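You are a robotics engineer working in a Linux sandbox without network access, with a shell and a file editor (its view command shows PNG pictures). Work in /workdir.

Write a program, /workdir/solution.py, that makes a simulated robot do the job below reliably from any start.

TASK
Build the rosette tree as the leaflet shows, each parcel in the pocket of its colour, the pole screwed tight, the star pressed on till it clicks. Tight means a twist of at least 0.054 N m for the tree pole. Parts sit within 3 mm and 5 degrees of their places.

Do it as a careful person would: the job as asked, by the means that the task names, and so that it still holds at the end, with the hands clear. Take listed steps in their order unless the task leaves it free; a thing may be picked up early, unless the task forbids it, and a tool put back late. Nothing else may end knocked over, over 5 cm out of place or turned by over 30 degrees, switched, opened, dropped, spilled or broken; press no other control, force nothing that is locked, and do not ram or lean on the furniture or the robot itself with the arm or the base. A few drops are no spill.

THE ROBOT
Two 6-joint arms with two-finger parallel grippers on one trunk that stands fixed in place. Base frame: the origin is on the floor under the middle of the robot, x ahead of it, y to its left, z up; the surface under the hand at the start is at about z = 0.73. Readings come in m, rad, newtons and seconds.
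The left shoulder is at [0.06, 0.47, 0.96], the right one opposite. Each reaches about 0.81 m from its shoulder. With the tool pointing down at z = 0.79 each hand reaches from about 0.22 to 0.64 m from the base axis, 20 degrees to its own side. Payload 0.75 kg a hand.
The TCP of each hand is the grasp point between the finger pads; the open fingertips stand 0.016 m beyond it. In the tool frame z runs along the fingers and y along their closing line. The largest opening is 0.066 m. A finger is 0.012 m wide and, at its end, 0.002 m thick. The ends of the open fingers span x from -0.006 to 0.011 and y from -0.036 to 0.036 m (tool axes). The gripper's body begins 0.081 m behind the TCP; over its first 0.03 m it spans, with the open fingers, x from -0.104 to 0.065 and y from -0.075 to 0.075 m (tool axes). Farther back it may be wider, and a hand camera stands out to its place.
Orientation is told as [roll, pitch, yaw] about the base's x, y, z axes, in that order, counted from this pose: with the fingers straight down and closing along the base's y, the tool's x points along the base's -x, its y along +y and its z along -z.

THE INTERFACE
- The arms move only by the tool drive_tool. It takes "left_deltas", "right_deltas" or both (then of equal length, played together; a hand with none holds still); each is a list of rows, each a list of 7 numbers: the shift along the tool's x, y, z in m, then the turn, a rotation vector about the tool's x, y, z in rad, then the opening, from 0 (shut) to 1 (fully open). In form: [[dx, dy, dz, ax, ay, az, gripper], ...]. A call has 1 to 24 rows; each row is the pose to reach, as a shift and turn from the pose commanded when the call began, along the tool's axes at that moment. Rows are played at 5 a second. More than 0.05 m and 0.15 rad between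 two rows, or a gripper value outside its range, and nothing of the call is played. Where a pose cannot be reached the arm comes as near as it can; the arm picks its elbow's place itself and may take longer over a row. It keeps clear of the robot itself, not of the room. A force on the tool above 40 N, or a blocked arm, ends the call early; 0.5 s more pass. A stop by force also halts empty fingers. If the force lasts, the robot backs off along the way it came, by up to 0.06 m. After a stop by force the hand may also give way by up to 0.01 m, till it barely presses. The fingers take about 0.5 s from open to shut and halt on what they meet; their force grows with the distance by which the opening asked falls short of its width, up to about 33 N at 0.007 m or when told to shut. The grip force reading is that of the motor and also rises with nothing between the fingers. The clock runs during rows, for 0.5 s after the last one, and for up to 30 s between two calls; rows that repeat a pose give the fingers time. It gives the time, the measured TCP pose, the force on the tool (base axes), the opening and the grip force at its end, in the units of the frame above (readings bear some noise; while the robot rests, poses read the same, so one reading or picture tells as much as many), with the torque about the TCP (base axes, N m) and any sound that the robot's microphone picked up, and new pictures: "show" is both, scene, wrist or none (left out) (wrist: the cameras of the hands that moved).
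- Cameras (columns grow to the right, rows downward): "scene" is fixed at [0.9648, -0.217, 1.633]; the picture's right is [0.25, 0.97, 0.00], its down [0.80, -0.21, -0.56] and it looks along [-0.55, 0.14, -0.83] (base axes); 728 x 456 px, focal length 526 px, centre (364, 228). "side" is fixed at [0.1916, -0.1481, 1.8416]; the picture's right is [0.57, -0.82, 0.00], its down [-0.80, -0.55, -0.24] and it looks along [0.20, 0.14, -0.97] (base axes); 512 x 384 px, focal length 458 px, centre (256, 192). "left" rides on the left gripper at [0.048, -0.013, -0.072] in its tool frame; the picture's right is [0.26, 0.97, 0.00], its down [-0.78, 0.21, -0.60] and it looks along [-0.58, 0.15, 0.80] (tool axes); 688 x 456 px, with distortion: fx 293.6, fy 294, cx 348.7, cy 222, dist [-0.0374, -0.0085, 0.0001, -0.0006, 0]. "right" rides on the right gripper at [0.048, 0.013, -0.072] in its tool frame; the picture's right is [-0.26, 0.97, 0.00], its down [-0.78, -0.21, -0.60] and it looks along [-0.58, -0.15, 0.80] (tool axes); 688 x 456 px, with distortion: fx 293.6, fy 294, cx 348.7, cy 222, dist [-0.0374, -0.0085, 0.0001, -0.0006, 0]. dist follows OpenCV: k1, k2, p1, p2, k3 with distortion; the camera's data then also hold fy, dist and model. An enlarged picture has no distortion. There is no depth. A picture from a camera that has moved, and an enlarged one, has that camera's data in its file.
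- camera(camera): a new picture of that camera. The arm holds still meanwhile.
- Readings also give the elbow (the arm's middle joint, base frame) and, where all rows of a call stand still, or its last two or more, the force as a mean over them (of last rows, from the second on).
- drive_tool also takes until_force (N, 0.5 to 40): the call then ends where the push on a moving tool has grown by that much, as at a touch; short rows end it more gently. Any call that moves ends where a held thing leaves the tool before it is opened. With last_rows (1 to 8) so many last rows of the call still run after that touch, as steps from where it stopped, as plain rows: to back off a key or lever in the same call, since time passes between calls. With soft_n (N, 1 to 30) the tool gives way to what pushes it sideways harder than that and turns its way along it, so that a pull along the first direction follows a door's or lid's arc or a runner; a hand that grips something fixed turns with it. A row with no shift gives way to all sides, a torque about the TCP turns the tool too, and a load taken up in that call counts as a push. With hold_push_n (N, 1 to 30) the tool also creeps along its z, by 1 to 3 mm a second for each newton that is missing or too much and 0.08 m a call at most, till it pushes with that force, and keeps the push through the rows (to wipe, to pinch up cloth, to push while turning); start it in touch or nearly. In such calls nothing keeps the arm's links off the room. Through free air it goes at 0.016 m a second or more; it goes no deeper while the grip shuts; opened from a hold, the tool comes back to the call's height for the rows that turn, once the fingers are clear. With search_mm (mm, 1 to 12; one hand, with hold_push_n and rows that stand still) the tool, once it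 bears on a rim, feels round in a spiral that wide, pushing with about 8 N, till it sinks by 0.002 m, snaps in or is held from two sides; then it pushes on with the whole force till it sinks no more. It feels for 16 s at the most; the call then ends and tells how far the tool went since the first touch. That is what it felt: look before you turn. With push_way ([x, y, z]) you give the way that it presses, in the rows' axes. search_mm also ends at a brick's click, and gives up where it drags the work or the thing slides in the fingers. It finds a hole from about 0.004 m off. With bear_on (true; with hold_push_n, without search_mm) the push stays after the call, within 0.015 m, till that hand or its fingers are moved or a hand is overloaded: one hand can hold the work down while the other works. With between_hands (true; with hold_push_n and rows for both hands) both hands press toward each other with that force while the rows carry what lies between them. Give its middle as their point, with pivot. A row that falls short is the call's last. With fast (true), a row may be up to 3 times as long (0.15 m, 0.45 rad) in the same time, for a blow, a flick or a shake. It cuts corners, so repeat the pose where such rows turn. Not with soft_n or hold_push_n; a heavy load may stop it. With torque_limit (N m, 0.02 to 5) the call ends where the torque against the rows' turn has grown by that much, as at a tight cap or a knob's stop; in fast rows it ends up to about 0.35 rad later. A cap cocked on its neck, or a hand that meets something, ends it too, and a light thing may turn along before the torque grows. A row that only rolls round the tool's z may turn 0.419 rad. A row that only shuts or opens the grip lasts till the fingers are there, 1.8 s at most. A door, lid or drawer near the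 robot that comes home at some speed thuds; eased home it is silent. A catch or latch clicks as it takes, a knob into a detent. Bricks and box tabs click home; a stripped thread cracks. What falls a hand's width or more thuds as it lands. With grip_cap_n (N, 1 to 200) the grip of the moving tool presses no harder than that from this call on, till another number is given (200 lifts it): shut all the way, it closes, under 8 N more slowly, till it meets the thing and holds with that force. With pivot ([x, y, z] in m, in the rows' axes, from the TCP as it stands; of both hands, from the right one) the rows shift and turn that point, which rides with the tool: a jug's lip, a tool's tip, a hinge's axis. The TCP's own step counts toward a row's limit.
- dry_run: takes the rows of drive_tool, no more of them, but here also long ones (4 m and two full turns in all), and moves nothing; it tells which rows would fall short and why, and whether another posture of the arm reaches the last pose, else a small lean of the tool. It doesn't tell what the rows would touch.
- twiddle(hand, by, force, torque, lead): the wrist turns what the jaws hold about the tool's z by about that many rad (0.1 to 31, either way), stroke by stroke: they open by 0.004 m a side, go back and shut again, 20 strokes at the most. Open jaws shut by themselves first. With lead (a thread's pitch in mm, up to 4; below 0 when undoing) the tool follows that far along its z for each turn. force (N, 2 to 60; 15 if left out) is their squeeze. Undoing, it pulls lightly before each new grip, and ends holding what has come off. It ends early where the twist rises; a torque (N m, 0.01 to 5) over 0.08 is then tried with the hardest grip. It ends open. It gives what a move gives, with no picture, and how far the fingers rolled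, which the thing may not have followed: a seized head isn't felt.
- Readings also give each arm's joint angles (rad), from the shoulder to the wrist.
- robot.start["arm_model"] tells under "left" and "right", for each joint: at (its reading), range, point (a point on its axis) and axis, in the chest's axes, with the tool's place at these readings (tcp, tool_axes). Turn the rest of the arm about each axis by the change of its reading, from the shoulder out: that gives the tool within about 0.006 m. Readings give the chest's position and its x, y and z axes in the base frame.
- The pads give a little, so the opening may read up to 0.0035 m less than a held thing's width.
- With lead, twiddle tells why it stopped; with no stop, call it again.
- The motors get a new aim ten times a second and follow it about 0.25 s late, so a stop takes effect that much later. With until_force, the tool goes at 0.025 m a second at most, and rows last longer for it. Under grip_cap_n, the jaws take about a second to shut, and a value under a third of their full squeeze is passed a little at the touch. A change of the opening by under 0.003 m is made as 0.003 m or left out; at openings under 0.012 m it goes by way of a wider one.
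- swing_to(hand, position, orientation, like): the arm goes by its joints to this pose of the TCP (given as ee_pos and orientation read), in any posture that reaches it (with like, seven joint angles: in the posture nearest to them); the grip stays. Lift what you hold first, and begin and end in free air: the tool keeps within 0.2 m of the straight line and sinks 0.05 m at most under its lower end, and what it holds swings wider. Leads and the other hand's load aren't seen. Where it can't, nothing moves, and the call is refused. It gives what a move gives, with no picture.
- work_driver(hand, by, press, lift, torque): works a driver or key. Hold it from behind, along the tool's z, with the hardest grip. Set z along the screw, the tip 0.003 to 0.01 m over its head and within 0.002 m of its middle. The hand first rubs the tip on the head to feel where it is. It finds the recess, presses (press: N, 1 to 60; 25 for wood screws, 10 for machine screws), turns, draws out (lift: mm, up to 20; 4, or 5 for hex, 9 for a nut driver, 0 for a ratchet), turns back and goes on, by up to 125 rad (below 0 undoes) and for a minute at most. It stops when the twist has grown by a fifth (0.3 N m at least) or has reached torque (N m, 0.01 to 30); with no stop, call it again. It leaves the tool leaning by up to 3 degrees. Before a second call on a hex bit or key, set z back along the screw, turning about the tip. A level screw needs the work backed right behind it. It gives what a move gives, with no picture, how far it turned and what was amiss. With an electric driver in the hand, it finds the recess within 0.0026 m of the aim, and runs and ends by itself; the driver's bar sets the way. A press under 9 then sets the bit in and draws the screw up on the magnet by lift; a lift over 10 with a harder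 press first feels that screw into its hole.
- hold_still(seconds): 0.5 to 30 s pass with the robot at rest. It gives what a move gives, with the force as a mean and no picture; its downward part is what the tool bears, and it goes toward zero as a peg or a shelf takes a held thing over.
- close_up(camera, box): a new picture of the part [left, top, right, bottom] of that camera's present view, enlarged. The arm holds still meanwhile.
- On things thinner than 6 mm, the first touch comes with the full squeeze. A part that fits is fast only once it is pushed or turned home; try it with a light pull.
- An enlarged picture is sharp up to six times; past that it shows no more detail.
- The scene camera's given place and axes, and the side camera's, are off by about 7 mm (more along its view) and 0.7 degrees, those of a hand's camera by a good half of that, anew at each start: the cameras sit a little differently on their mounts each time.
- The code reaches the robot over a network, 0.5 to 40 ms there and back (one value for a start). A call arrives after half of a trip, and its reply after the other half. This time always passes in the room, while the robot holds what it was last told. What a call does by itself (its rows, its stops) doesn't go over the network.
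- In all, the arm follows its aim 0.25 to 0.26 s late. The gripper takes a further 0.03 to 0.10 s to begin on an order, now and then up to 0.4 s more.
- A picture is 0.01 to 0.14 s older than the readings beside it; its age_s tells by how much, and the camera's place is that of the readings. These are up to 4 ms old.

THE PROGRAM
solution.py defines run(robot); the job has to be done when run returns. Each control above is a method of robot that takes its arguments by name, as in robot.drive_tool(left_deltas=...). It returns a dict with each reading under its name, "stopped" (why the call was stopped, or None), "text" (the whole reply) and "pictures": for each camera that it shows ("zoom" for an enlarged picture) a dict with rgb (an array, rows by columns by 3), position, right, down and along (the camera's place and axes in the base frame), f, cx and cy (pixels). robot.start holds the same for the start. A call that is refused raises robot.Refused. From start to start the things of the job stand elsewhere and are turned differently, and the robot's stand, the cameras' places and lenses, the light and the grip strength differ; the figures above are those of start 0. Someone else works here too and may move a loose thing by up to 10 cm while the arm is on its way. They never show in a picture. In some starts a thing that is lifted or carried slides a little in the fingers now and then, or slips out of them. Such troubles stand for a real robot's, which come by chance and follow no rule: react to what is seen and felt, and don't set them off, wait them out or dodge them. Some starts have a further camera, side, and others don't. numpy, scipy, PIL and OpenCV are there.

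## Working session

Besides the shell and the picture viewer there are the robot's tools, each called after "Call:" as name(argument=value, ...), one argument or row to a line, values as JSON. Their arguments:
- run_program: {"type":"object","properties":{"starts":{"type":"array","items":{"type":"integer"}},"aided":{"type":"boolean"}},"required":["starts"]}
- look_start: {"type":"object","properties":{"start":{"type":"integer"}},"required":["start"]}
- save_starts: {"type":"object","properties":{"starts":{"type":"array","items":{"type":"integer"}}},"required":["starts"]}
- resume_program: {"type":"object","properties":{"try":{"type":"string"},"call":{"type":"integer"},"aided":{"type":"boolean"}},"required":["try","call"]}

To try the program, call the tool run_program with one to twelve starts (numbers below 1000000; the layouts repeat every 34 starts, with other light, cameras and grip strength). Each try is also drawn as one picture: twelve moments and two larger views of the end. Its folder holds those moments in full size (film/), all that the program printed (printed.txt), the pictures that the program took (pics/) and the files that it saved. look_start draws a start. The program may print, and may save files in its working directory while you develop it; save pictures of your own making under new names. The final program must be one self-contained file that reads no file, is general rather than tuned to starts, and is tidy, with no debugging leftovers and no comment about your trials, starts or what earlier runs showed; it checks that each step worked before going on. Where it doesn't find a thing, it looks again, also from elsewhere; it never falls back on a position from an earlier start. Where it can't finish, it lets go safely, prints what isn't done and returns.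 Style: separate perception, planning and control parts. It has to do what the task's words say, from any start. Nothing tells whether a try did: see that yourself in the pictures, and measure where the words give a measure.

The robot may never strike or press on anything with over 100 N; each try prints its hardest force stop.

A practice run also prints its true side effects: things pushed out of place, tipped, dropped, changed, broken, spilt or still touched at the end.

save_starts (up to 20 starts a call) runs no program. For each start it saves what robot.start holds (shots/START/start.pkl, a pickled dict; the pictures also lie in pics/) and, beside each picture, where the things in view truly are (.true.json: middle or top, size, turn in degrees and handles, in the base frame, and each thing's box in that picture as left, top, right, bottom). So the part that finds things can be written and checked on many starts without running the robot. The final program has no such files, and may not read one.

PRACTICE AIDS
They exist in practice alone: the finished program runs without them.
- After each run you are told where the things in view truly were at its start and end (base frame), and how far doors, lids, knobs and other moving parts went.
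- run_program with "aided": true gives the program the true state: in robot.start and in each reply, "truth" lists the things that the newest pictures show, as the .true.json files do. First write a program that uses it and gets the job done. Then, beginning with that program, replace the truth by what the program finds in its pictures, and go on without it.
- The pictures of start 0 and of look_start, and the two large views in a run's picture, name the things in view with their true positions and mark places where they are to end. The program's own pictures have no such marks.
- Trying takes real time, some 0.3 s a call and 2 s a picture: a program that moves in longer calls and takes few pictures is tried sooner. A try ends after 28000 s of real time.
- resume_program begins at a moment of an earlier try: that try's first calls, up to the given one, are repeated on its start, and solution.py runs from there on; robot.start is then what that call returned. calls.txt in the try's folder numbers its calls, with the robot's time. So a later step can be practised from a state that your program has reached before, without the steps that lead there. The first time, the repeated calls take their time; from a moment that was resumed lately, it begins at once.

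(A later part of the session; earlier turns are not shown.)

```bash
cd /workdir && cat src/35_fit.py src/47_gauge.py src/52_sights.py
```

```text
# =============================================================================================
# Perception: fitting a shape's edges to pictures
# =============================================================================================

def sample(image, pixels):
    pixels = pixels.astype(np.float32)
    return cv2.remap(image, pixels[..., 0], pixels[..., 1], cv2.INTER_LINEAR, borderMode=cv2.BORDER_REPLICATE)


def in_sight(view, points, screens, border=4):
    """Which points are in a picture and not behind any of the screens, each a solid with its pose."""
    seen = view.inside(view.project(points), border)
    for screen, place in screens:
        back = place.inverse()
        seen &= ~screen.hides(back.apply(points), back.apply(view.pose.p))
    return seen


class Edges:
    """A solid's outline in one view: pixels, their normals, and how they follow a change of pose."""

    def __init__(self, solid, pose, view, spacing, screens):
        eye = view.pose.p
        points, along = solid.outline(pose.inverse().apply(eye), spacing)
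        points, along = pose.apply(points), along @ pose.R.T
        seen = in_sight(view, points, screens)
        points, along, self.pixels = points[seen], along[seen], view.project(points[seen])
        slope = (view.project(points[:, None] + 1e-5 * np.eye(3)) - self.pixels[:, None]) / 1e-5
        self.by_pose = np.concatenate([slope, np.cross((points - pose.p)[:, :, None], slope, axis=1)], 1)
        tangent = np.einsum("ni,nij->nj", along, slope)
        self.normals = unit(tangent[:, ::-1] * [1, -1] + 1e-9)
        self.scale = view.K[0, 0] / np.linalg.norm(points - eye, axis=1)
        self.weights = np.minimum(np.linalg.norm(tangent, axis=1) / self.scale, 1)
        self.view = view

    def profiles(self, reach, count=15):
        """The strength of the picture's edges at offsets, in pixels, across the outline."""
        step = max(0.5, reach * np.median(self.scale) / count)
        image = self.view.blurred(0.8 * step)
        offsets = np.arange(-count - 1, count + 2) * step
        colours = sample(image, self.pixels[:, None] + offsets[:, None] * self.normals[:, None])
        change = colours[:, 2:] - colours[:, :-2]
        change = np.linalg.norm(change + 1.5 * (change - change.mean(2, keepdims=True)), axis=2)
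        return offsets[1:-1], change, colours.mean(2)[:, 1:-1] + 25

    def find(self, reach):
        """For each point the offset of the likeliest edge, and its weight."""
        offsets, change, brightness = self.profiles(reach)
        strength = change / brightness
        strength = strength / (strength + 0.25)
        peak = (change[:, 1:-1] >= change[:, :-2]) & (change[:, 1:-1] > change[:, 2:])
        score = (strength ** 2 * np.exp(-2 * (offsets / offsets[-1]) ** 2))[:, 1:-1] * peak
        rows, best = np.arange(len(score)), score.argmax(1) + 1
        a, b, c = (change[rows, best + k] for k in (-1, 0, 1))
        fine = np.clip(0.5 * (c - a) / np.maximum(2 * b - a - c, 1e-6), -0.5, 0.5)
        return offsets[best] + fine * (offsets[1] - offsets[0]), strength[rows, best] * peak.any(1)

    def evidence(self, changes, grain):
        """How well the outline lies on edges after each of many small changes of pose."""
        step = max(1.0, grain * np.median(self.scale))
        image = self.view.blurred(0.7 * step)
        pixels = self.pixels + np.einsum("ki,nij->knj", changes, self.by_pose)
        one, other = (sample(image, pixels + side * step * self.normals) for side in (-1, 1))
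        change = one - other
        change = np.linalg.norm(change + 1.5 * (change - change.mean(2, keepdims=True)), axis=2)
        strength = change / ((one + other).mean(2) / 2 + 25)
        return (strength / (strength + 0.5) * self.view.inside(pixels)) @ self.weights


class Fit:
    """A solid's pose as found in some views; `support` is the share of its outline that is there."""

    LEAST_OUTLINE = 0.03

    def __init__(self, solid, views, pose, spread, spacing=0.001, screens=()):
        """`spread` is how far the pose may be from the guess: shifts and turns in base axes, or their covariance."""
        self.solid, self.views, self.spread, self.spacing = solid, views, spread, spacing
        self.guess = self.pose = pose
        self.prior = np.diag(np.array(spread, float) ** -2) if np.ndim(spread) == 1 else np.linalg.inv(spread)
        self.screens = [[*screens, *view.screens] for view in views]
        self.support = self.score = 0.0

    def edges(self):
        found = [Edges(self.solid, self.pose, v, self.spacing, s) for v, s in zip(self.views, self.screens)]
        return [edges for edges in found if len(edges.pixels)]

    def move(self, change):
        self.pose = Pose(rot_exp(change[3:]) @ self.pose.R, self.pose.p + change[:3])

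    def search(self, radius, grain, axes=np.eye(3)[:2], turns=np.zeros((1, 3))):
        """Tries all shifts within a radius along two axes, each with some small turns."""
        steps = np.arange(-int(radius / grain), int(radius / grain) + 1) * grain
        shifts = np.array([s for s in itertools.product(steps, steps) if math.hypot(*s) <= radius]) @ axes
        changes, edges = np.c_[np.repeat(shifts, len(turns), 0), np.tile(turns, (len(shifts), 1))], self.edges()
        if edges:
            scores = sum(e.evidence(changes, grain) for e in edges) / max(
                sum(e.weights.sum() for e in edges), self.LEAST_OUTLINE / self.spacing)
            self.move(changes[scores.argmax()])
            self.score, self.guess = scores.max(), self.pose
        return self

    def refine(self, reaches=(0.002, 0.0012, 0.0007, 0.0005)):
        for reach in reaches:
            edges = self.edges()
            if not edges:
                break
            found = [e.find(reach) for e in edges]
            scale = np.concatenate([e.scale for e in edges])
            miss = np.concatenate([offsets for offsets, _ in found]) / scale
            strength = np.concatenate([strength for _, strength in found])
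            share = np.concatenate([e.weights for e in edges])
            J = np.concatenate([np.einsum("nij,nj->ni", e.by_pose, e.normals) for e in edges]) / scale[:, None]
            drift = np.r_[self.pose.p - self.guess.p, rot_log(self.pose.R @ self.guess.R.T)]
            change, noise = np.zeros(6), np.hypot(0.0002, 1 / scale)
            for width in (0.6, 0.4, 0.3, 0.25):
                left = miss - J @ change
                weight = share * strength / noise ** 2 / (1 + (left / np.maximum(width * reach, 0.5 / scale)) ** 2) ** 2
                information = J.T @ (weight[:, None] * J) + self.prior
                change = np.linalg.solve(information, J.T @ (weight * miss) - self.prior @ drift)
            self.move(change)
            there = (np.abs(miss - J @ change) < noise) & (strength > 0.25)
            self.support = there @ share / max(share.sum(), self.LEAST_OUTLINE / self.spacing)
        return self


def best_refined(fits, count):
    """The best supported fit among so many of those that have scored highest in their search."""
    fits = sorted(fits, key=lambda fit: -fit.score)[:count]
    return max((fit.refine((0.003, 0.002, 0.0012, 0.0008)) for fit in fits), key=lambda fit: fit.support)


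def best_fit(solid, views, guesses, reach, screens=()):
    """The best supported fit of a solid that starts from one of several poses with their spreads."""
    fits = [Fit(solid, views, pose, spread, 0.002, screens).search(reach, 0.002) for pose, spread in guesses]
    return best_refined(fits, 4 + len(fits) // 12)


def clearly_better(fit, rival, margin):
    return rival if rival.support > fit.support + margin else fit
# =============================================================================================
# Perception: measuring things from close by
# =============================================================================================

def sight_axes(view, point):
    """The line of sight to a point, and the level and the rising direction square to it."""
    ray = unit(point - view.pose.p)
    side = unit(np.cross(UP, ray))
    return np.array([ray, side, np.cross(ray, side)])


def gauge(solid, views, pose, spread, reach, screens=()):
    """Fits a solid to close views, seeking it across the first line of sight and then along it."""
    ray, side, rise = sight_axes(views[0], pose.apply(solid.middle))
    steep = ray[2] < -0.35
    axes = np.array([side, np.cross(side, UP) if steep else rise])
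    fits = [Fit(solid, views, pose, spread, screens=screens).refine()]
    for radii in ([reach], [0.003], [reach, 0.004]):
        fit = Fit(solid, views[:1], pose, spread, screens=screens)
        for radius in radii:
            fit.search(radius, radius / 8, axes).refine()
        if len(views) > 1:
            fit = Fit(solid, views, fit.pose, spread, screens=screens)
            fit.search(0.006, 0.0007, np.array([ray, side])).refine()
        fits.append(fit)
    return max(fits, key=lambda fit: fit.support - 0.15 * (pose.gap(fit.pose)[0] / reach) ** 2)


def gauge_lying(part, views, rivals, reach, screens):
    """Fits a part where it is believed to lie, and tries some rival poses if that is not convincing."""
    fit = gauge(part.solid, views, part.pose, part.spread, reach, screens)
    if fit.support > part.sure + 0.2:
        return fit
    rival = best_fit(part.solid, views, rivals, 1.4 * reach, screens)
    return clearly_better(fit, gauge(part.solid, views, rival.pose, rival.spread, 0.004, screens), 0.06)


def bearings(view, solid, pose, least, screens):
    """How a view has to be moved to agree with a solid whose pose is taken as known."""
    fit = gauge(solid, [view], pose, [0.004] * 3 + [0.012] * 3, 0.014, screens)
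    if fit.support < least:
        raise Trouble("the watching hand does not find its bearings")
    return pose @ fit.pose.inverse()


def anchored_on_base(view, scene, screens=()):
    """A view corrected by the base, so that views from far apart agree."""
    return view.moved(bearings(view, BASE, scene.base, 0.5, [*scene.others(), *screens]))


def meeting(fits, pose, point):
    """From fits to one view each: the way from a solid's point to where the lines of sight meet, and their misses."""
    guess = pose.apply(point)
    shifts = [fit.pose.apply(point) - guess for fit in fits]
    across = [axes[1:].T @ axes[1:] for axes in (sight_axes(fit.views[0], fit.pose.apply(point)) for fit in fits)]
    weights = [fit.support ** 2 * plane for fit, plane in zip(fits, across)]
    pull = sum(weight @ shift for weight, shift in zip(weights, shifts))
    met = np.linalg.solve(sum(weights) + 0.005 * np.eye(3), pull)
    return met, [plane @ (met - shift) for plane, shift in zip(across, shifts)]


def gauge_crosswise(solid, views, pose, spread, reach, screens):
    """Fits a solid to each view alone, lets the lines of sight to it meet, and then fits it to all."""
    shift, misses = meeting([gauge(solid, [view], pose, spread, reach, screens) for view in views], pose, solid.middle)
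    views = [view.moved(Pose(None, np.clip(miss, -0.0015, 0.0015))) for view, miss in zip(views, misses)]
    return Fit(solid, views, pose.shifted(shift), spread, screens=screens).refine()


def gauge_pivoting(attempt, pose, tool, shifts, free=True):
    """Fits a thing between the fingers, `free` to have tipped; `attempt` makes a fit from a pose and its spread."""
    closing, pads = tool.R[:, 1], tool.apply(PADS)
    spread = np.zeros((6, 6))
    spread[:3, :3], spread[3:, 3:] = shifts, free * (0.1 ** 2 * np.outer(closing, closing) + 0.03 ** 2 * np.eye(3))
    fit = attempt(pose, spread + 1e-8 * np.eye(6))
    if fit.support > 0.7 or not free:
        return fit
    rivals = [attempt(pose.turned(rot_exp(angle * closing), pads), fit.spread)
              for angle in (-0.6, -0.4, -0.2, -0.1, 0.1, 0.2, 0.4, 0.6)]
    return clearly_better(fit, max(rivals, key=lambda rival: rival.support), 0.12)


def gauge_held(part, view, pose, screens):
    """Fits a part in the hand whose camera took the view. It may have slid, but hardly come nearer."""
    ray, side, _ = sight_axes(view, view.tool.p)
    shifts = 0.003 ** 2 * np.outer(UP, UP) + 0.0007 ** 2 * (np.eye(3) - np.outer(ray, ray))

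    def attempt(start, spread):
        fit = Fit(part.gripped(view.width), [view], start, spread, screens=screens)
        return fit.search(0.005, 0.0006, np.array([side, UP])).refine()
    return gauge_pivoting(attempt, pose, view.tool, shifts, part.shows_tilt)


def gauge_rim(rosette, view, pose, tool, width, screens):
    """Fits a rosette in the other hand to one view, however it is turned, tipped and squashed."""
    closing, axes, spread = tool.R[:, 1], sight_axes(view, pose.p), [0.005] * 3 + [0.04] * 3
    solids, turns = [rosette.gripped(width, k / 8) for k in range(8)], np.outer(np.arange(-2, 3) * 0.04, closing)

    def attempt(angle):
        start = pose.turned(rot_exp(angle * closing), tool.apply(PADS))
        fits = [Fit(solid, [view], start.shifted(depth * axes[0]), spread, 0.002, screens)
                for solid in solids for depth in (-0.005, 0, 0.005)]
        return best_refined([fit.search(0.009, 0.0015, axes[1:], turns) for fit in fits], 6)
    fit = attempt(0)
    if fit.support < 0.65:
        fit = clearly_better(fit, max(map(attempt, (-0.4, -0.2, 0.2, 0.4)), key=lambda rival: rival.support), 0.08)
    fits = [Fit(fit.solid.squashed(factor), [view], fit.pose, spread, screens=screens)
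            for factor in np.linspace(0.94, 1.06, 5)]
    return max((fit.refine((0.003, 0.002)).refine() for fit in fits), key=lambda fit: fit.support)


def gauge_shown(part, views, pose, hand, width, screens):
    """The pose of a part in the other hand, which hides some of it wherever the two are, and the support for it."""
    def attempt(start, spread):
        whole = part.solid.joined((shape, start.inverse() @ place) for shape, place in hand)
        return gauge_crosswise(whole, views, start, spread, 0.008, screens)

    tool = hand[0][1]
    if part.kind != "rosette":
        tilted = gauge_pivoting(attempt, pose, tool, 0.004 ** 2 * np.eye(3)).pose
        fit = attempt(pose.turned(tilted.R @ pose.R.T, tool.apply(PADS)), [0.004] * 3 + [0.003] * 3)
        return fit.pose, fit.support
    fits = [gauge_rim(part, view, pose, tool, width, [*screens, *hand]) for view in views]
    turn = np.mean([rot_log(fit.pose.R @ pose.R.T) for fit in fits], axis=0)
    shift, _ = meeting(fits, pose, part.tip)
    return pose.turned(rot_exp(turn), pose.apply(part.tip)).shifted(shift), min(fit.support for fit in fits)


def gauge_gap(view, base, screens):
    """How high the pole's foot stands over the base: the uppermost edge that crosses the pole's front."""
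    _, side, _ = sight_axes(view, base.p)
    angles = np.linspace(-0.9, 0.9, 25)[:, None]
    arc = base.p + 0.005 * (np.cos(angles) * np.cross(UP, side) + np.sin(angles) * side)
    arc = arc[in_sight(view, arc - 0.001 * UP, screens)]
    if len(arc) < 5:
        raise Trouble("the pole's foot is hidden")
    heights = np.arange(-0.001, 0.009, 0.0001)
    colours = np.log(sample(view.blurred(1), view.project(arc + heights[:, None, None] * base.R[:, 2])) + 6).mean(1)
    edges = np.linalg.norm(colours[4:] - colours[:-4], axis=1)
    return heights[2:-2][edges > 0.12].max(initial=0.0) - 0.0002
# =============================================================================================
# Planning: where to look from
# =============================================================================================

SURVEY = [(0.30, 0.42, 1.02, 0.0, -0.25), (0.42, 0.54, 0.98, -0.2, 0.0), (0.54, 0.42, 1.06, 0.1, 0.0),
          (0.42, 0.42, 0.98, 0.5, 0.0), (0.42, 0.30, 0.92, 1.1, 0.3), (0.35, 0.25, 0.87, 0.6, 0.2),
          (0.23, 0.30, 0.98, 0.0, -0.3), (0.33, 0.22, 0.98, 0.2, -0.2), (0.28, 0.00, 0.93, 0.9, 0.1),
          (0.36, 0.05, 0.95, 0.1, 0.15), (0.40, 0.12, 0.90, 0.9, 0.6), (0.40, 0.20, 1.02, 0.2, 0.8),
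          (0.50, 0.20, 1.07, 0.3, 0.1), (0.50, 0.10, 1.07, 0.7, 0.4), (0.58, 0.32, 1.07, 0.4, 0.15)]
PARKED = (0.25, 0.5, 1.1, 0.0, 0.3)


def posture(arm, x, outward, z, inward, lean):
    """An arm's joints for a pose that is given for either side alike."""
    side = np.sign(arm.links.shoulder[1])
    return arm.links.inverse(Pose(tool_axes(-side * inward, lean), [x, side * outward, z]))


def survey_postures(arm, count):
    """The postures of an arm's survey; they are different ones each time."""
    change = np.array([0.025, 0.04, 0.02, 0.25, 0.1]) * np.sin(count * np.array([2.0, 1.3, 0.5, 4.4, 3.6]))
    postures = [posture(arm, *(stop + change)) for stop in SURVEY]
    return [q for q in postures if q is not None and arm.links.within_limits(q)]


def poses_around(tool, backs, sides, ups):
    """A tool's pose, shifted by millimetres away from where its camera looks, sideways and up."""
    side = tool.R[:, 1]
    axes = np.array([np.cross(UP, side), side, UP]) / 1000
    return [tool.shifted(np.array(shift) @ axes) for shift in itertools.product(backs, sides, ups)]


def poses_facing(arm, point, leans=(0.45, 0.75, 1.0)):
    """Tool poses that point at a place from some way off, on an arm's side of it."""
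    headings = math.atan2(*(point - arm.links.shoulder)[1::-1]) + np.linspace(-1.25, 1.25, 11)
    return [backed_off(Pose(tool_axes(heading, lean), point), distance)
            for heading, lean, distance in itertools.product(headings, leans, (0.07, 0.12, 0.18, 0.25, 0.32))]


def insight(arm, tool, targets, screens):
    """What a picture taken at a tool pose would tell about the targets' place, as an information matrix."""
    camera, screens = arm.camera_at(tool), [*screens, (fingers(arm.width), tool)]
    outlines = [pose.apply(solid.outline(pose.inverse().apply(camera.pose.p), 0.003)[0]) for solid, pose in targets]
    shown = np.prod([in_sight(camera, points, screens, 15).sum() / max(len(points), 10) for points in outlines])
    ray = np.concatenate(outlines).mean(0) - camera.pose.p
    return shown ** (3 / len(targets)) * (np.eye(3) - np.outer(unit(ray), unit(ray))) / (np.linalg.norm(ray) + 0.2) ** 2


def vantages(arm, room, tools, near, targets, screens, last=None):
    """The joints for the two tool poses that together show some targets, each a solid with its pose, best.

    With a `last` pose from which it will be seen in any case, only one more is chosen, which is `near` if none is free.
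    """
    figure, options = Figure(arm, arm.width), []
    for tool in tools:
        q = arm.links.inverse(tool, near)
        if q is not None and arm.links.within_limits(q) and (cost := posture_cost(arm.links, q[None])) < 6:
            told = insight(arm, tool, targets, screens)
            if np.trace(told) > 0.8 and room.clearance(figure.at(q)) > 0.01:
                options.append((told / (1 + cost), [q]))
    if last:
        pairs = itertools.product(options, [(insight(arm, last, targets, screens), [])])
    else:
        pairs = itertools.combinations(options, 2)
    best = max(pairs, key=lambda pair: np.linalg.eigvalsh(pair[0][0] + pair[1][0])[0], default=None)
    if not best and not last:
        raise Trouble(f"the {arm.side} arm finds no place to look from")
    return best[0][1] + best[1][1] if best else [near]
```

```bash
cd /workdir && cat src/55_choose.py src/60_crew.py
```

```text
# =============================================================================================
# Planning: which hand takes and puts a part, and how
# =============================================================================================

Run = collections.namedtuple("Run", "cost arm grasp opening poses joints")
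Run.__doc__ = "A way for the tool through some poses that has been found reachable and free."
Errand = collections.namedtuple("Errand", "cost part take spot")
Errand.__doc__ = "A part to take, and the pose to put it down in, or None if it goes to its seat."

HOVER, BACK_OFF, WIDE_GAP, NARROW_GAP = 0.06, 0.055, 0.014, 0.008


def cheapest(options):
    return min(filter(None, options), key=lambda option: option.cost, default=None)


def backed_off(tool, distance=BACK_OFF):
    return tool.shifted(-distance * tool.R[:, 2])


def best_run(arm, grasp, candidates, near, apart, gap=WIDE_GAP):
    """The best of some lists of poses. The hand may graze the blocks `near`; those `apart` only at a high cost."""
    rated = [Run(posture_cost(arm.links, joints), arm, grasp, grasp.width + gap, poses, joints)
             for poses in candidates for joints in joint_runs(arm.links, poses)]
    figure, near, apart, best = Figure(arm, grasp.width + gap), Room(near), Room(apart), None
    for run in sorted(rated, key=lambda run: run.cost):
        if run.cost >= min(20, best.cost if best else np.inf):
            break
        least = 0.02
        for balls in map(figure.at, run.joints[::-1]):
            least = min(least, apart.clearance(balls))
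            if least < -0.006 or near.clearance(balls) < -0.0025:
                break
        else:
            closeness = ((0.02 - least) / 0.012) ** 4 + 4000 * max(0, 0.001 - least)
            best = cheapest([best, run._replace(cost=run.cost + closeness)])
    return best


class Planner:
    RELAY_COST, HARD = 4, 12

    def __init__(self, scene, arms):
        self.scene, self.arms = scene, arms

    def room(self, arm, more=()):
        """All that an arm has to keep clear of."""
        scene, other = self.scene, arm.mate
        load = other.part.blocks_at(other.pose @ other.hold) if other.part else []
        return Room([*scene.ground(), *scene.tree(), *scene.things(), *arm_blocks(other, other.q), *load, *more])

    def take(self, arm, part, grasp, lying):
        """The best way down to a part that lies, or is to lie, in some pose."""
        scene, tools = self.scene, [pose @ grasp.pose for pose in part.alike(lying)]
        if part.kind == "pole":
            candidates = [[backed_off(tool), tool.shifted(UP * HOVER), tool] for tool in tools]
        else:
            candidates = [[tool.shifted(UP * HOVER * share) for share in (1, 0.35, 0)] for tool in tools]
        corners = lying.apply(part.solid.quads.reshape(-1, 3))
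        afloat = np.clip(Room(scene.ground()).distances(corners).min(), -0.01, 0.003)
        near = [(frame.shifted(afloat * UP), shape) for frame, shape in scene.ground()] + part.blocks_at(lying)
        apart = scene.tree() + scene.things(part)
        best = None
        for gap, cost in [(WIDE_GAP, grasp.cost), (NARROW_GAP, grasp.cost + 2)]:
            if not best or best.cost > cost + 3:
                run = best_run(arm, grasp, candidates, near, apart, gap)
                best = cheapest([best, run and run._replace(cost=run.cost + cost)])
        return best

    def put(self, arm, part, grasp, hold):
        """The best way to bring a part to its seat and to leave it; `hold` is its pose in the tool's frame."""
        scene, seat = self.scene, self.scene.seat(part)
        if part.kind == "pole":
            return self.stroke(arm, grasp, hold)
        rise = 0.04 if part.kind == "parcel" else scene.pole.pose.p[2] - seat.p[2] + part.height + 0.025
        candidates = [[tool.shifted(seat.R[:, 2] * rise * share) for share in (1, 0.6, 0.3, 0)] + [backed_off(tool)]
                      for tool in (pose @ hold.inverse() for pose in part.alike(seat))]
        return best_run(arm, grasp, candidates, scene.ground() + scene.tree(), scene.things(part))

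    def arcs(self, hold, count):
        """All clockwise series of so many tool poses round the standing pole."""
        pole = self.scene.pole
        tools = [pose @ hold.inverse() for pose in pole.alike(self.scene.seat(pole))][::-1] * 2
        return [tools[k:k + count] for k in range(pole.turns)]

    def stroke(self, arm, grasp, hold):
        """The longest good turn of one hand round the standing pole."""
        scene = self.scene
        for count in range(7, 2, -1):
            candidates = [[arc[0].shifted(UP * 0.04), *arc] for arc in self.arcs(hold, count)]
            run = best_run(arm, grasp, candidates, scene.ground(), scene.tree() + scene.things(scene.pole))
            if run and run.cost < 15 - 1.5 * count:
                return run._replace(cost=run.cost + 1.5 * (7 - count))

    def twin_stroke(self):
        """The runs for a short turn of both hands at once round the standing pole; none if there is no room for it."""
        scene, pairs = self.scene, []

        def short_stroke(arm, grasp, count):
            arcs = self.arcs(grasp.pose.inverse(), count)
            candidates = [[backed_off(arc[0]), *arc, backed_off(arc[-1])] for arc in arcs]
            run = best_run(arm, grasp, candidates, scene.ground(), apart)
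            return run and run._replace(cost=run.cost + grasp.cost + 5 * (3 - count))

        for arms, levels in itertools.product(*map(itertools.permutations, (self.arms, scene.pole.twin_grasps))):
            runs, apart = [], scene.tree() + scene.things(scene.pole)
            for arm, grasps in zip(arms, levels):
                if run := cheapest(short_stroke(arm, grasp, count) for grasp in grasps for count in (3, 2)):
                    runs, apart = runs + [run], apart + [shape for q in run.joints for shape in arm_blocks(arm, q)]
            pairs += [runs] * (len(runs) == 2)
        return min(pairs, key=lambda runs: runs[0].cost + runs[1].cost, default=[])

    def seating_costs(self, part):
        """What it costs to seat a part, for each arm and grasp with which that can be done."""
        return {(arm, grasp): run.cost for arm in self.arms for grasp in part.grasps
                if grasp.exact and (run := self.put(arm, part, grasp, grasp.pose.inverse()))}

    def direct(self, part, lying, costs):
        """The best way to take a part so that it can go straight to its seat."""
        best = None
        for (arm, grasp), cost in sorted(costs.items(), key=lambda item: item[1] + item[0][1].cost):
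            if not best or cost + grasp.cost < best.cost:
                take = self.take(arm, part, grasp, lying)
                best = cheapest([best, take and Errand(take.cost + cost, part, take, None)])
        return best

    def spots(self, part):
        """Poses in which a part can lie on free mat before the tree, those with most room first."""
        scene = self.scene
        low, high = scene.mat + np.array([[1], [-1]]) * (0.03 if part.kind == "rosette" else 0.05)
        grid = np.mgrid[low[0]:high[0]:0.015, low[1]:high[1]:0.015].reshape(2, -1).T
        grid = grid[(grid[:, 0] < scene.base.p[0]) & (np.linalg.norm(grid - scene.base.p[:2], axis=1) > 0.13)]
        points = np.c_[grid, np.full(len(grid), scene.mat_top + 0.004)]
        size = np.linalg.norm(part.solid.quads - [0, 0, part.middle], axis=2).max()
        spare = Room(scene.tree() + scene.things(part)).distances(points).min(0) - size
        while spare.max(initial=0) > 0.004:
            point = points[np.minimum(spare, 0.04).argmax()]
            spare[np.linalg.norm(points - point, axis=1) < 0.04] = 0
            yield from (Pose(R, point + UP * (height - 0.004) - R[:, 2] * part.middle)
                        for R, height in part.rests[::4])

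    def relay(self, part, costs, limit=np.inf):
        """The best way to shift a part to a spot from which it can be taken for its seat."""
        takes = [self.take(arm, part, grasp, part.pose) for arm in self.arms for grasp in part.grasps]
        takes, best = sorted(filter(None, takes), key=lambda run: run.cost)[:5], None
        for count, spot in enumerate(self.spots(part) if takes and costs else ()):
            if limit < self.RELAY_COST + takes[0].cost + min(costs.values()) + count / 8:
                break
            onward = self.direct(part, spot, costs)
            for take in takes if onward else ():
                cost = self.RELAY_COST + take.cost + onward.cost
                down = cost < limit and self.take(take.arm, part, take.grasp.firm, spot)
                if down and cost + down.cost - down.grasp.cost < limit:
                    limit = cost + down.cost - down.grasp.cost
                    best = Errand(limit, part, take, spot)
        return best

    def errand(self, wanted):
        """The best errand that brings on a part like the wanted one, or None."""
        parts = [part for part in self.scene.loose() if part.name == wanted.name and part.pose]
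        costs = self.seating_costs(wanted)
        best = cheapest(self.direct(part, part.pose, costs) for part in parts)
        for part in parts if wanted.kind != "pole" else ():
            if not best or best.cost > 2 * self.RELAY_COST:
                best = cheapest([best, self.relay(part, costs, best.cost if best else np.inf)])
        return best

    def clearing(self, wanted, limit):
        """An errand that shifts a part out of the wanted one's way, if the two together cost less than a limit."""
        others = [part for part in self.scene.loose() if part.pose and part is not wanted and part.kind != "pole"]
        for part in sorted(others, key=lambda part: np.linalg.norm(part.centre - wanted.centre))[:4]:
            pose, part.pose = part.pose, None
            freed, part.pose = self.errand(wanted), pose
            costs = {(arm, grasp): 0 for arm in self.arms for grasp in part.grasps if grasp.exact}
            if freed and (errand := self.relay(part, costs, limit - freed.cost)):
                return errand

    def next_errand(self):
        """The best errand for the part that is due, or one that first makes room for it, or None."""
        due = [part for part in self.scene.due() if part.pose]
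        errand = self.errand(self.scene.due()[0])
        if errand and errand.cost < self.HARD:
            return errand
        return next(filter(None, (self.clearing(part, errand.cost if errand else np.inf) for part in due)), errand)

    def rescue(self):
        """An errand that shifts a part now which the growing tree would put out of reach, or None."""
        loose = self.scene.loose()
        poses, hard = [part.pose for part in loose], []
        for wanted in loose:
            errand = self.errand(wanted)
            part = errand.part if errand else next(part for part in self.scene.loose() if part.name == wanted.name)
            if part.pose and part.kind != "pole" and (not errand or errand.cost > self.HARD):
                hard.append((part, self.seating_costs(part), errand.cost - self.RELAY_COST if errand else np.inf))
            part.pose, part.placed = self.scene.seat(part), True
        for part, pose in zip(loose, poses):
            part.pose, part.placed = pose, False
        return next(filter(None, (self.relay(*case) for case in hard)), None)
# =============================================================================================
# Control: getting about, looking, taking and letting go
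# =============================================================================================

class Crew:
    """Both arms in the scene. `taken` is the run by which the last part was picked up."""

    def __init__(self, robot):
        self.arms = {side: Arm(robot, side) for side in ("left", "right")}
        self.arms["left"].mate, self.arms["right"].mate = self.arms["right"], self.arms["left"]
        self.scene = Scene()
        self.planner = Planner(self.scene, list(self.arms.values()))
        self.casts, self.surveys, self.taken = {}, 0, None

    @property
    def holder(self):
        return next((arm for arm in self.arms.values() if arm.part), None)

    def travel(self, arm, goal):
        """Swings to some joint angles by a free route; a load is kept well over the table."""
        if goal is None:
            raise Trouble(f"a pose is out of the {arm.side} arm's reach")
        brink = self.scene.mat[0, 0] + 0.08 if arm.part else -np.inf
        for stop in route(Figure(arm, arm.width, loaded=True), self.planner.room(arm), arm.q, goal, brink):
            start = arm.q
            count = int(np.abs((stop - start) * [1, 1, 1, 0.5, 0.5, 0.3]).max()) + 1
            for k in range(1, count + 1):
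                arm.swing(start + (stop - start) * k / count)

    def park(self, arm):
        parked = posture(arm, *PARKED)
        if np.abs(arm.q - parked).max() > 0.1:
            self.travel(arm, parked)

    def watch(self, arm, stops, point, radius):
        """Close pictures of a place from each of some postures."""
        views = []
        for q in stops:
            self.travel(arm, q)
            views.append(arm.look(point, radius))
        return views

    # ----- surveys

    def first_survey(self):
        """Looks the table over, calibrates the arms from the pictures and finds everything."""
        scene, views = self.scene, []
        self.surveys += 1
        for arm in self.arms.values():
            arm.swing(posture(arm, *PARKED))
        for arm in self.arms.values():
            for q in survey_postures(arm, self.surveys - 1):
                arm.swing(q)
                views.append(arm.look())
            arm.swing(posture(arm, *PARKED))
        scene.leaflet = find_leaflet(calibrate(self.arms, views))
        self.casts = {side: colour_cast([view for view in views if view.side == side]) for side in self.arms}
        finder = Finder(scene, views, self.casts, scene.screens())
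        scene.mat, scene.base = finder.find_mat(), finder.find_base()
        finder.find_parts(scene.parts)
        scene.posts = finder.find_posts()

    def survey(self, parts):
        """Looks the table over again for some parts."""
        views = []
        self.surveys += 1
        for arm in self.arms.values():
            self.park(arm)
        for arm in self.arms.values():
            arm.grip(FULL_OPENING)
            for q in survey_postures(arm, self.surveys - 1):
                if self.planner.room(arm).clearance(Figure(arm, arm.width).at(q)) > 0.02:
                    self.travel(arm, q)
                    views.append(arm.look())
            self.park(arm)
        Finder(self.scene, views, self.casts, self.scene.screens()).find_parts(parts)

    # ----- taking and letting go

    def check_lying(self, part, views, reach):
        """Brings a lying part's pose up to date from close pictures."""
        screens = [*self.scene.others(part), (BASE, self.scene.base)]
        fit = gauge_lying(part, views, self.scene.rival_poses(part), reach, screens)
        if fit.support < part.sure:
            self.scene.refuted.append(part.centre[:2])
            part.pose = None
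            raise Missing(f"the {part.name} is not where it was seen")
        part.pose, part.spread = min(part.alike(fit.pose), key=lambda pose: pose.gap(part.pose)[1]), fit.spread

    def check_held(self, arm, radius=0.02):
        """Brings the held part's pose in the hand up to date; gives the picture."""
        part = arm.part
        view = arm.look(arm.pose.apply(PADS), max(radius, part.sight))
        fit = gauge_held(part, view, arm.pose @ arm.hold, self.scene.others(part))
        if fit.support < 0.9 * part.sure:
            raise Askew(f"the {part.name} does not sit well in the hand")
        arm.hold = arm.pose.inverse() @ fit.pose
        return view

    def take(self, part, run):
        """Picks a part up, looking at it closely on the way."""
        arm, grasp, way_in = run.arm, run.grasp.pose, run.poses[0].p - run.poses[-1].p
        part.pose = planned = run.poses[-1] @ grasp.inverse()

        def confirm(views, reach, slack):
            self.check_lying(part, views, reach)
            shift, turn = planned.gap(part.pose)
            if shift > slack or turn > 0.25:
                raise Trouble(f"the {part.name} has shifted")

        self.park(arm.mate)
        arm.grip(run.opening)
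        tools = poses_around(run.poses[0], (0, 20, 40), (-35, 0, 35), (-20, 0, 20))
        targets, seen_at = [(part.solid, planned)], run.poses[-1].apply(PADS)
        room, screens = self.planner.room(arm), self.scene.others(part)
        stops = vantages(arm, room, tools, run.joints[0], targets, screens, run.poses[-1])
        views = self.watch(arm, stops, seen_at, part.sight + 0.015)
        confirm(views, 0.01, 0.008)
        self.travel(arm, arm.links.inverse((part.pose @ grasp).shifted(way_in), arm.q))
        arm.line((part.pose @ grasp).shifted(way_in / 5), pace=0.6)
        arm.nudge((part.pose @ grasp).shifted(way_in / 10))
        confirm(views + [arm.look(seen_at, part.sight + 0.004)], 0.004, 0.012)
        arm.home_in(part.pose @ grasp, lead=way_in / 20, tolerance=0.001)
        arm.relax()
        miss = arm.pose.inverse() @ part.pose @ grasp
        self.taken = run._replace(poses=[(part.pose @ grasp).shifted(way_in), part.pose @ grasp])
        arm.grip(run.grasp.width + 0.006, rows=2)
        arm.grip(0, rows=7, grip_cap_n=part.squeeze)
        arm.part, arm.hold, part.pose = part, Pose(miss.R, miss.p * [1, 0, 1]) @ run.grasp.firm.pose.inverse(), None
        arm.line(arm.pose.shifted(UP * HOVER), pace=0.6)

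    def let_go(self, arm, opening, way_out):
        """Opens the fingers and draws them off; gives a close picture of the part left behind."""
        part, seen_at = arm.part, arm.pose.apply(PADS)
        arm.relax()
        part.pose, arm.part = arm.pose @ arm.hold, None
        arm.grip(opening, rows=4)
        arm.line(arm.pose.shifted(way_out), pace=0.6)
        return arm.look(seen_at, part.sight + 0.01)

    def put_down(self, arm, spot=None):
        """Lays the held part on a spot, on free mat, or else where it came from, however it has slid in the hand."""
        part = arm.part
        spots = [spot] if spot else itertools.islice(self.planner.spots(part), 40 * (part.kind != "pole"))
        run = cheapest(self.planner.take(arm, part, self.taken.grasp.firm, spot) for spot in spots) or self.taken
        tool = run.poses[-1]
        lying, points = tool @ run.grasp.firm.pose.inverse(), part.solid.quads.reshape(-1, 3)
        self.travel(arm, arm.links.inverse(tool.shifted(HOVER * UP), run.joints[-1]))
        with contextlib.suppress(Askew):
            self.check_held(arm)
        held = tool @ arm.hold
        drop = lying.apply(points)[:, 2].min() - held.apply(points)[:, 2].min()
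        tool = tool.shifted(np.r_[(lying.apply(part.tip) - held.apply(part.tip))[:2], drop])
        arm.line(tool.shifted(0.01 * UP), pace=0.6)
        arm.home_in(tool.shifted(0.001 * UP), tolerance=0.0015)
        view = self.let_go(arm, run.opening, run.poses[0].p - run.poses[-1].p)
        part.pose, part.spread = lying, [0.006, 0.006, 0.003, part.wobble, part.wobble, 0.3]
        self.check_lying(part, [view], 0.01)

    def get_clear(self, arm):
        """Draws a hand back from whatever it is close to. What is well on the pole is let go."""
        part, pole = arm.part, self.scene.pole
        if part and pole.placed:
            x, y, z = pole.pose.inverse().apply((arm.pose @ arm.hold).apply(part.tip))
            if z < -0.018 and math.hypot(x, y) < 0.01:
                arm.part = None
        if self.planner.room(arm).clearance(Figure(arm, arm.width, loaded=True).at(arm.q)) < 0.01:
            if arm.opening == 0 and not arm.part:
                arm.grip(min(arm.width + WIDE_GAP, FULL_OPENING))
            with contextlib.suppress(Trouble):
                arm.line(arm.pose.shifted(0.03 * UP) if arm.part else backed_off(arm.pose), pace=0.5)
```

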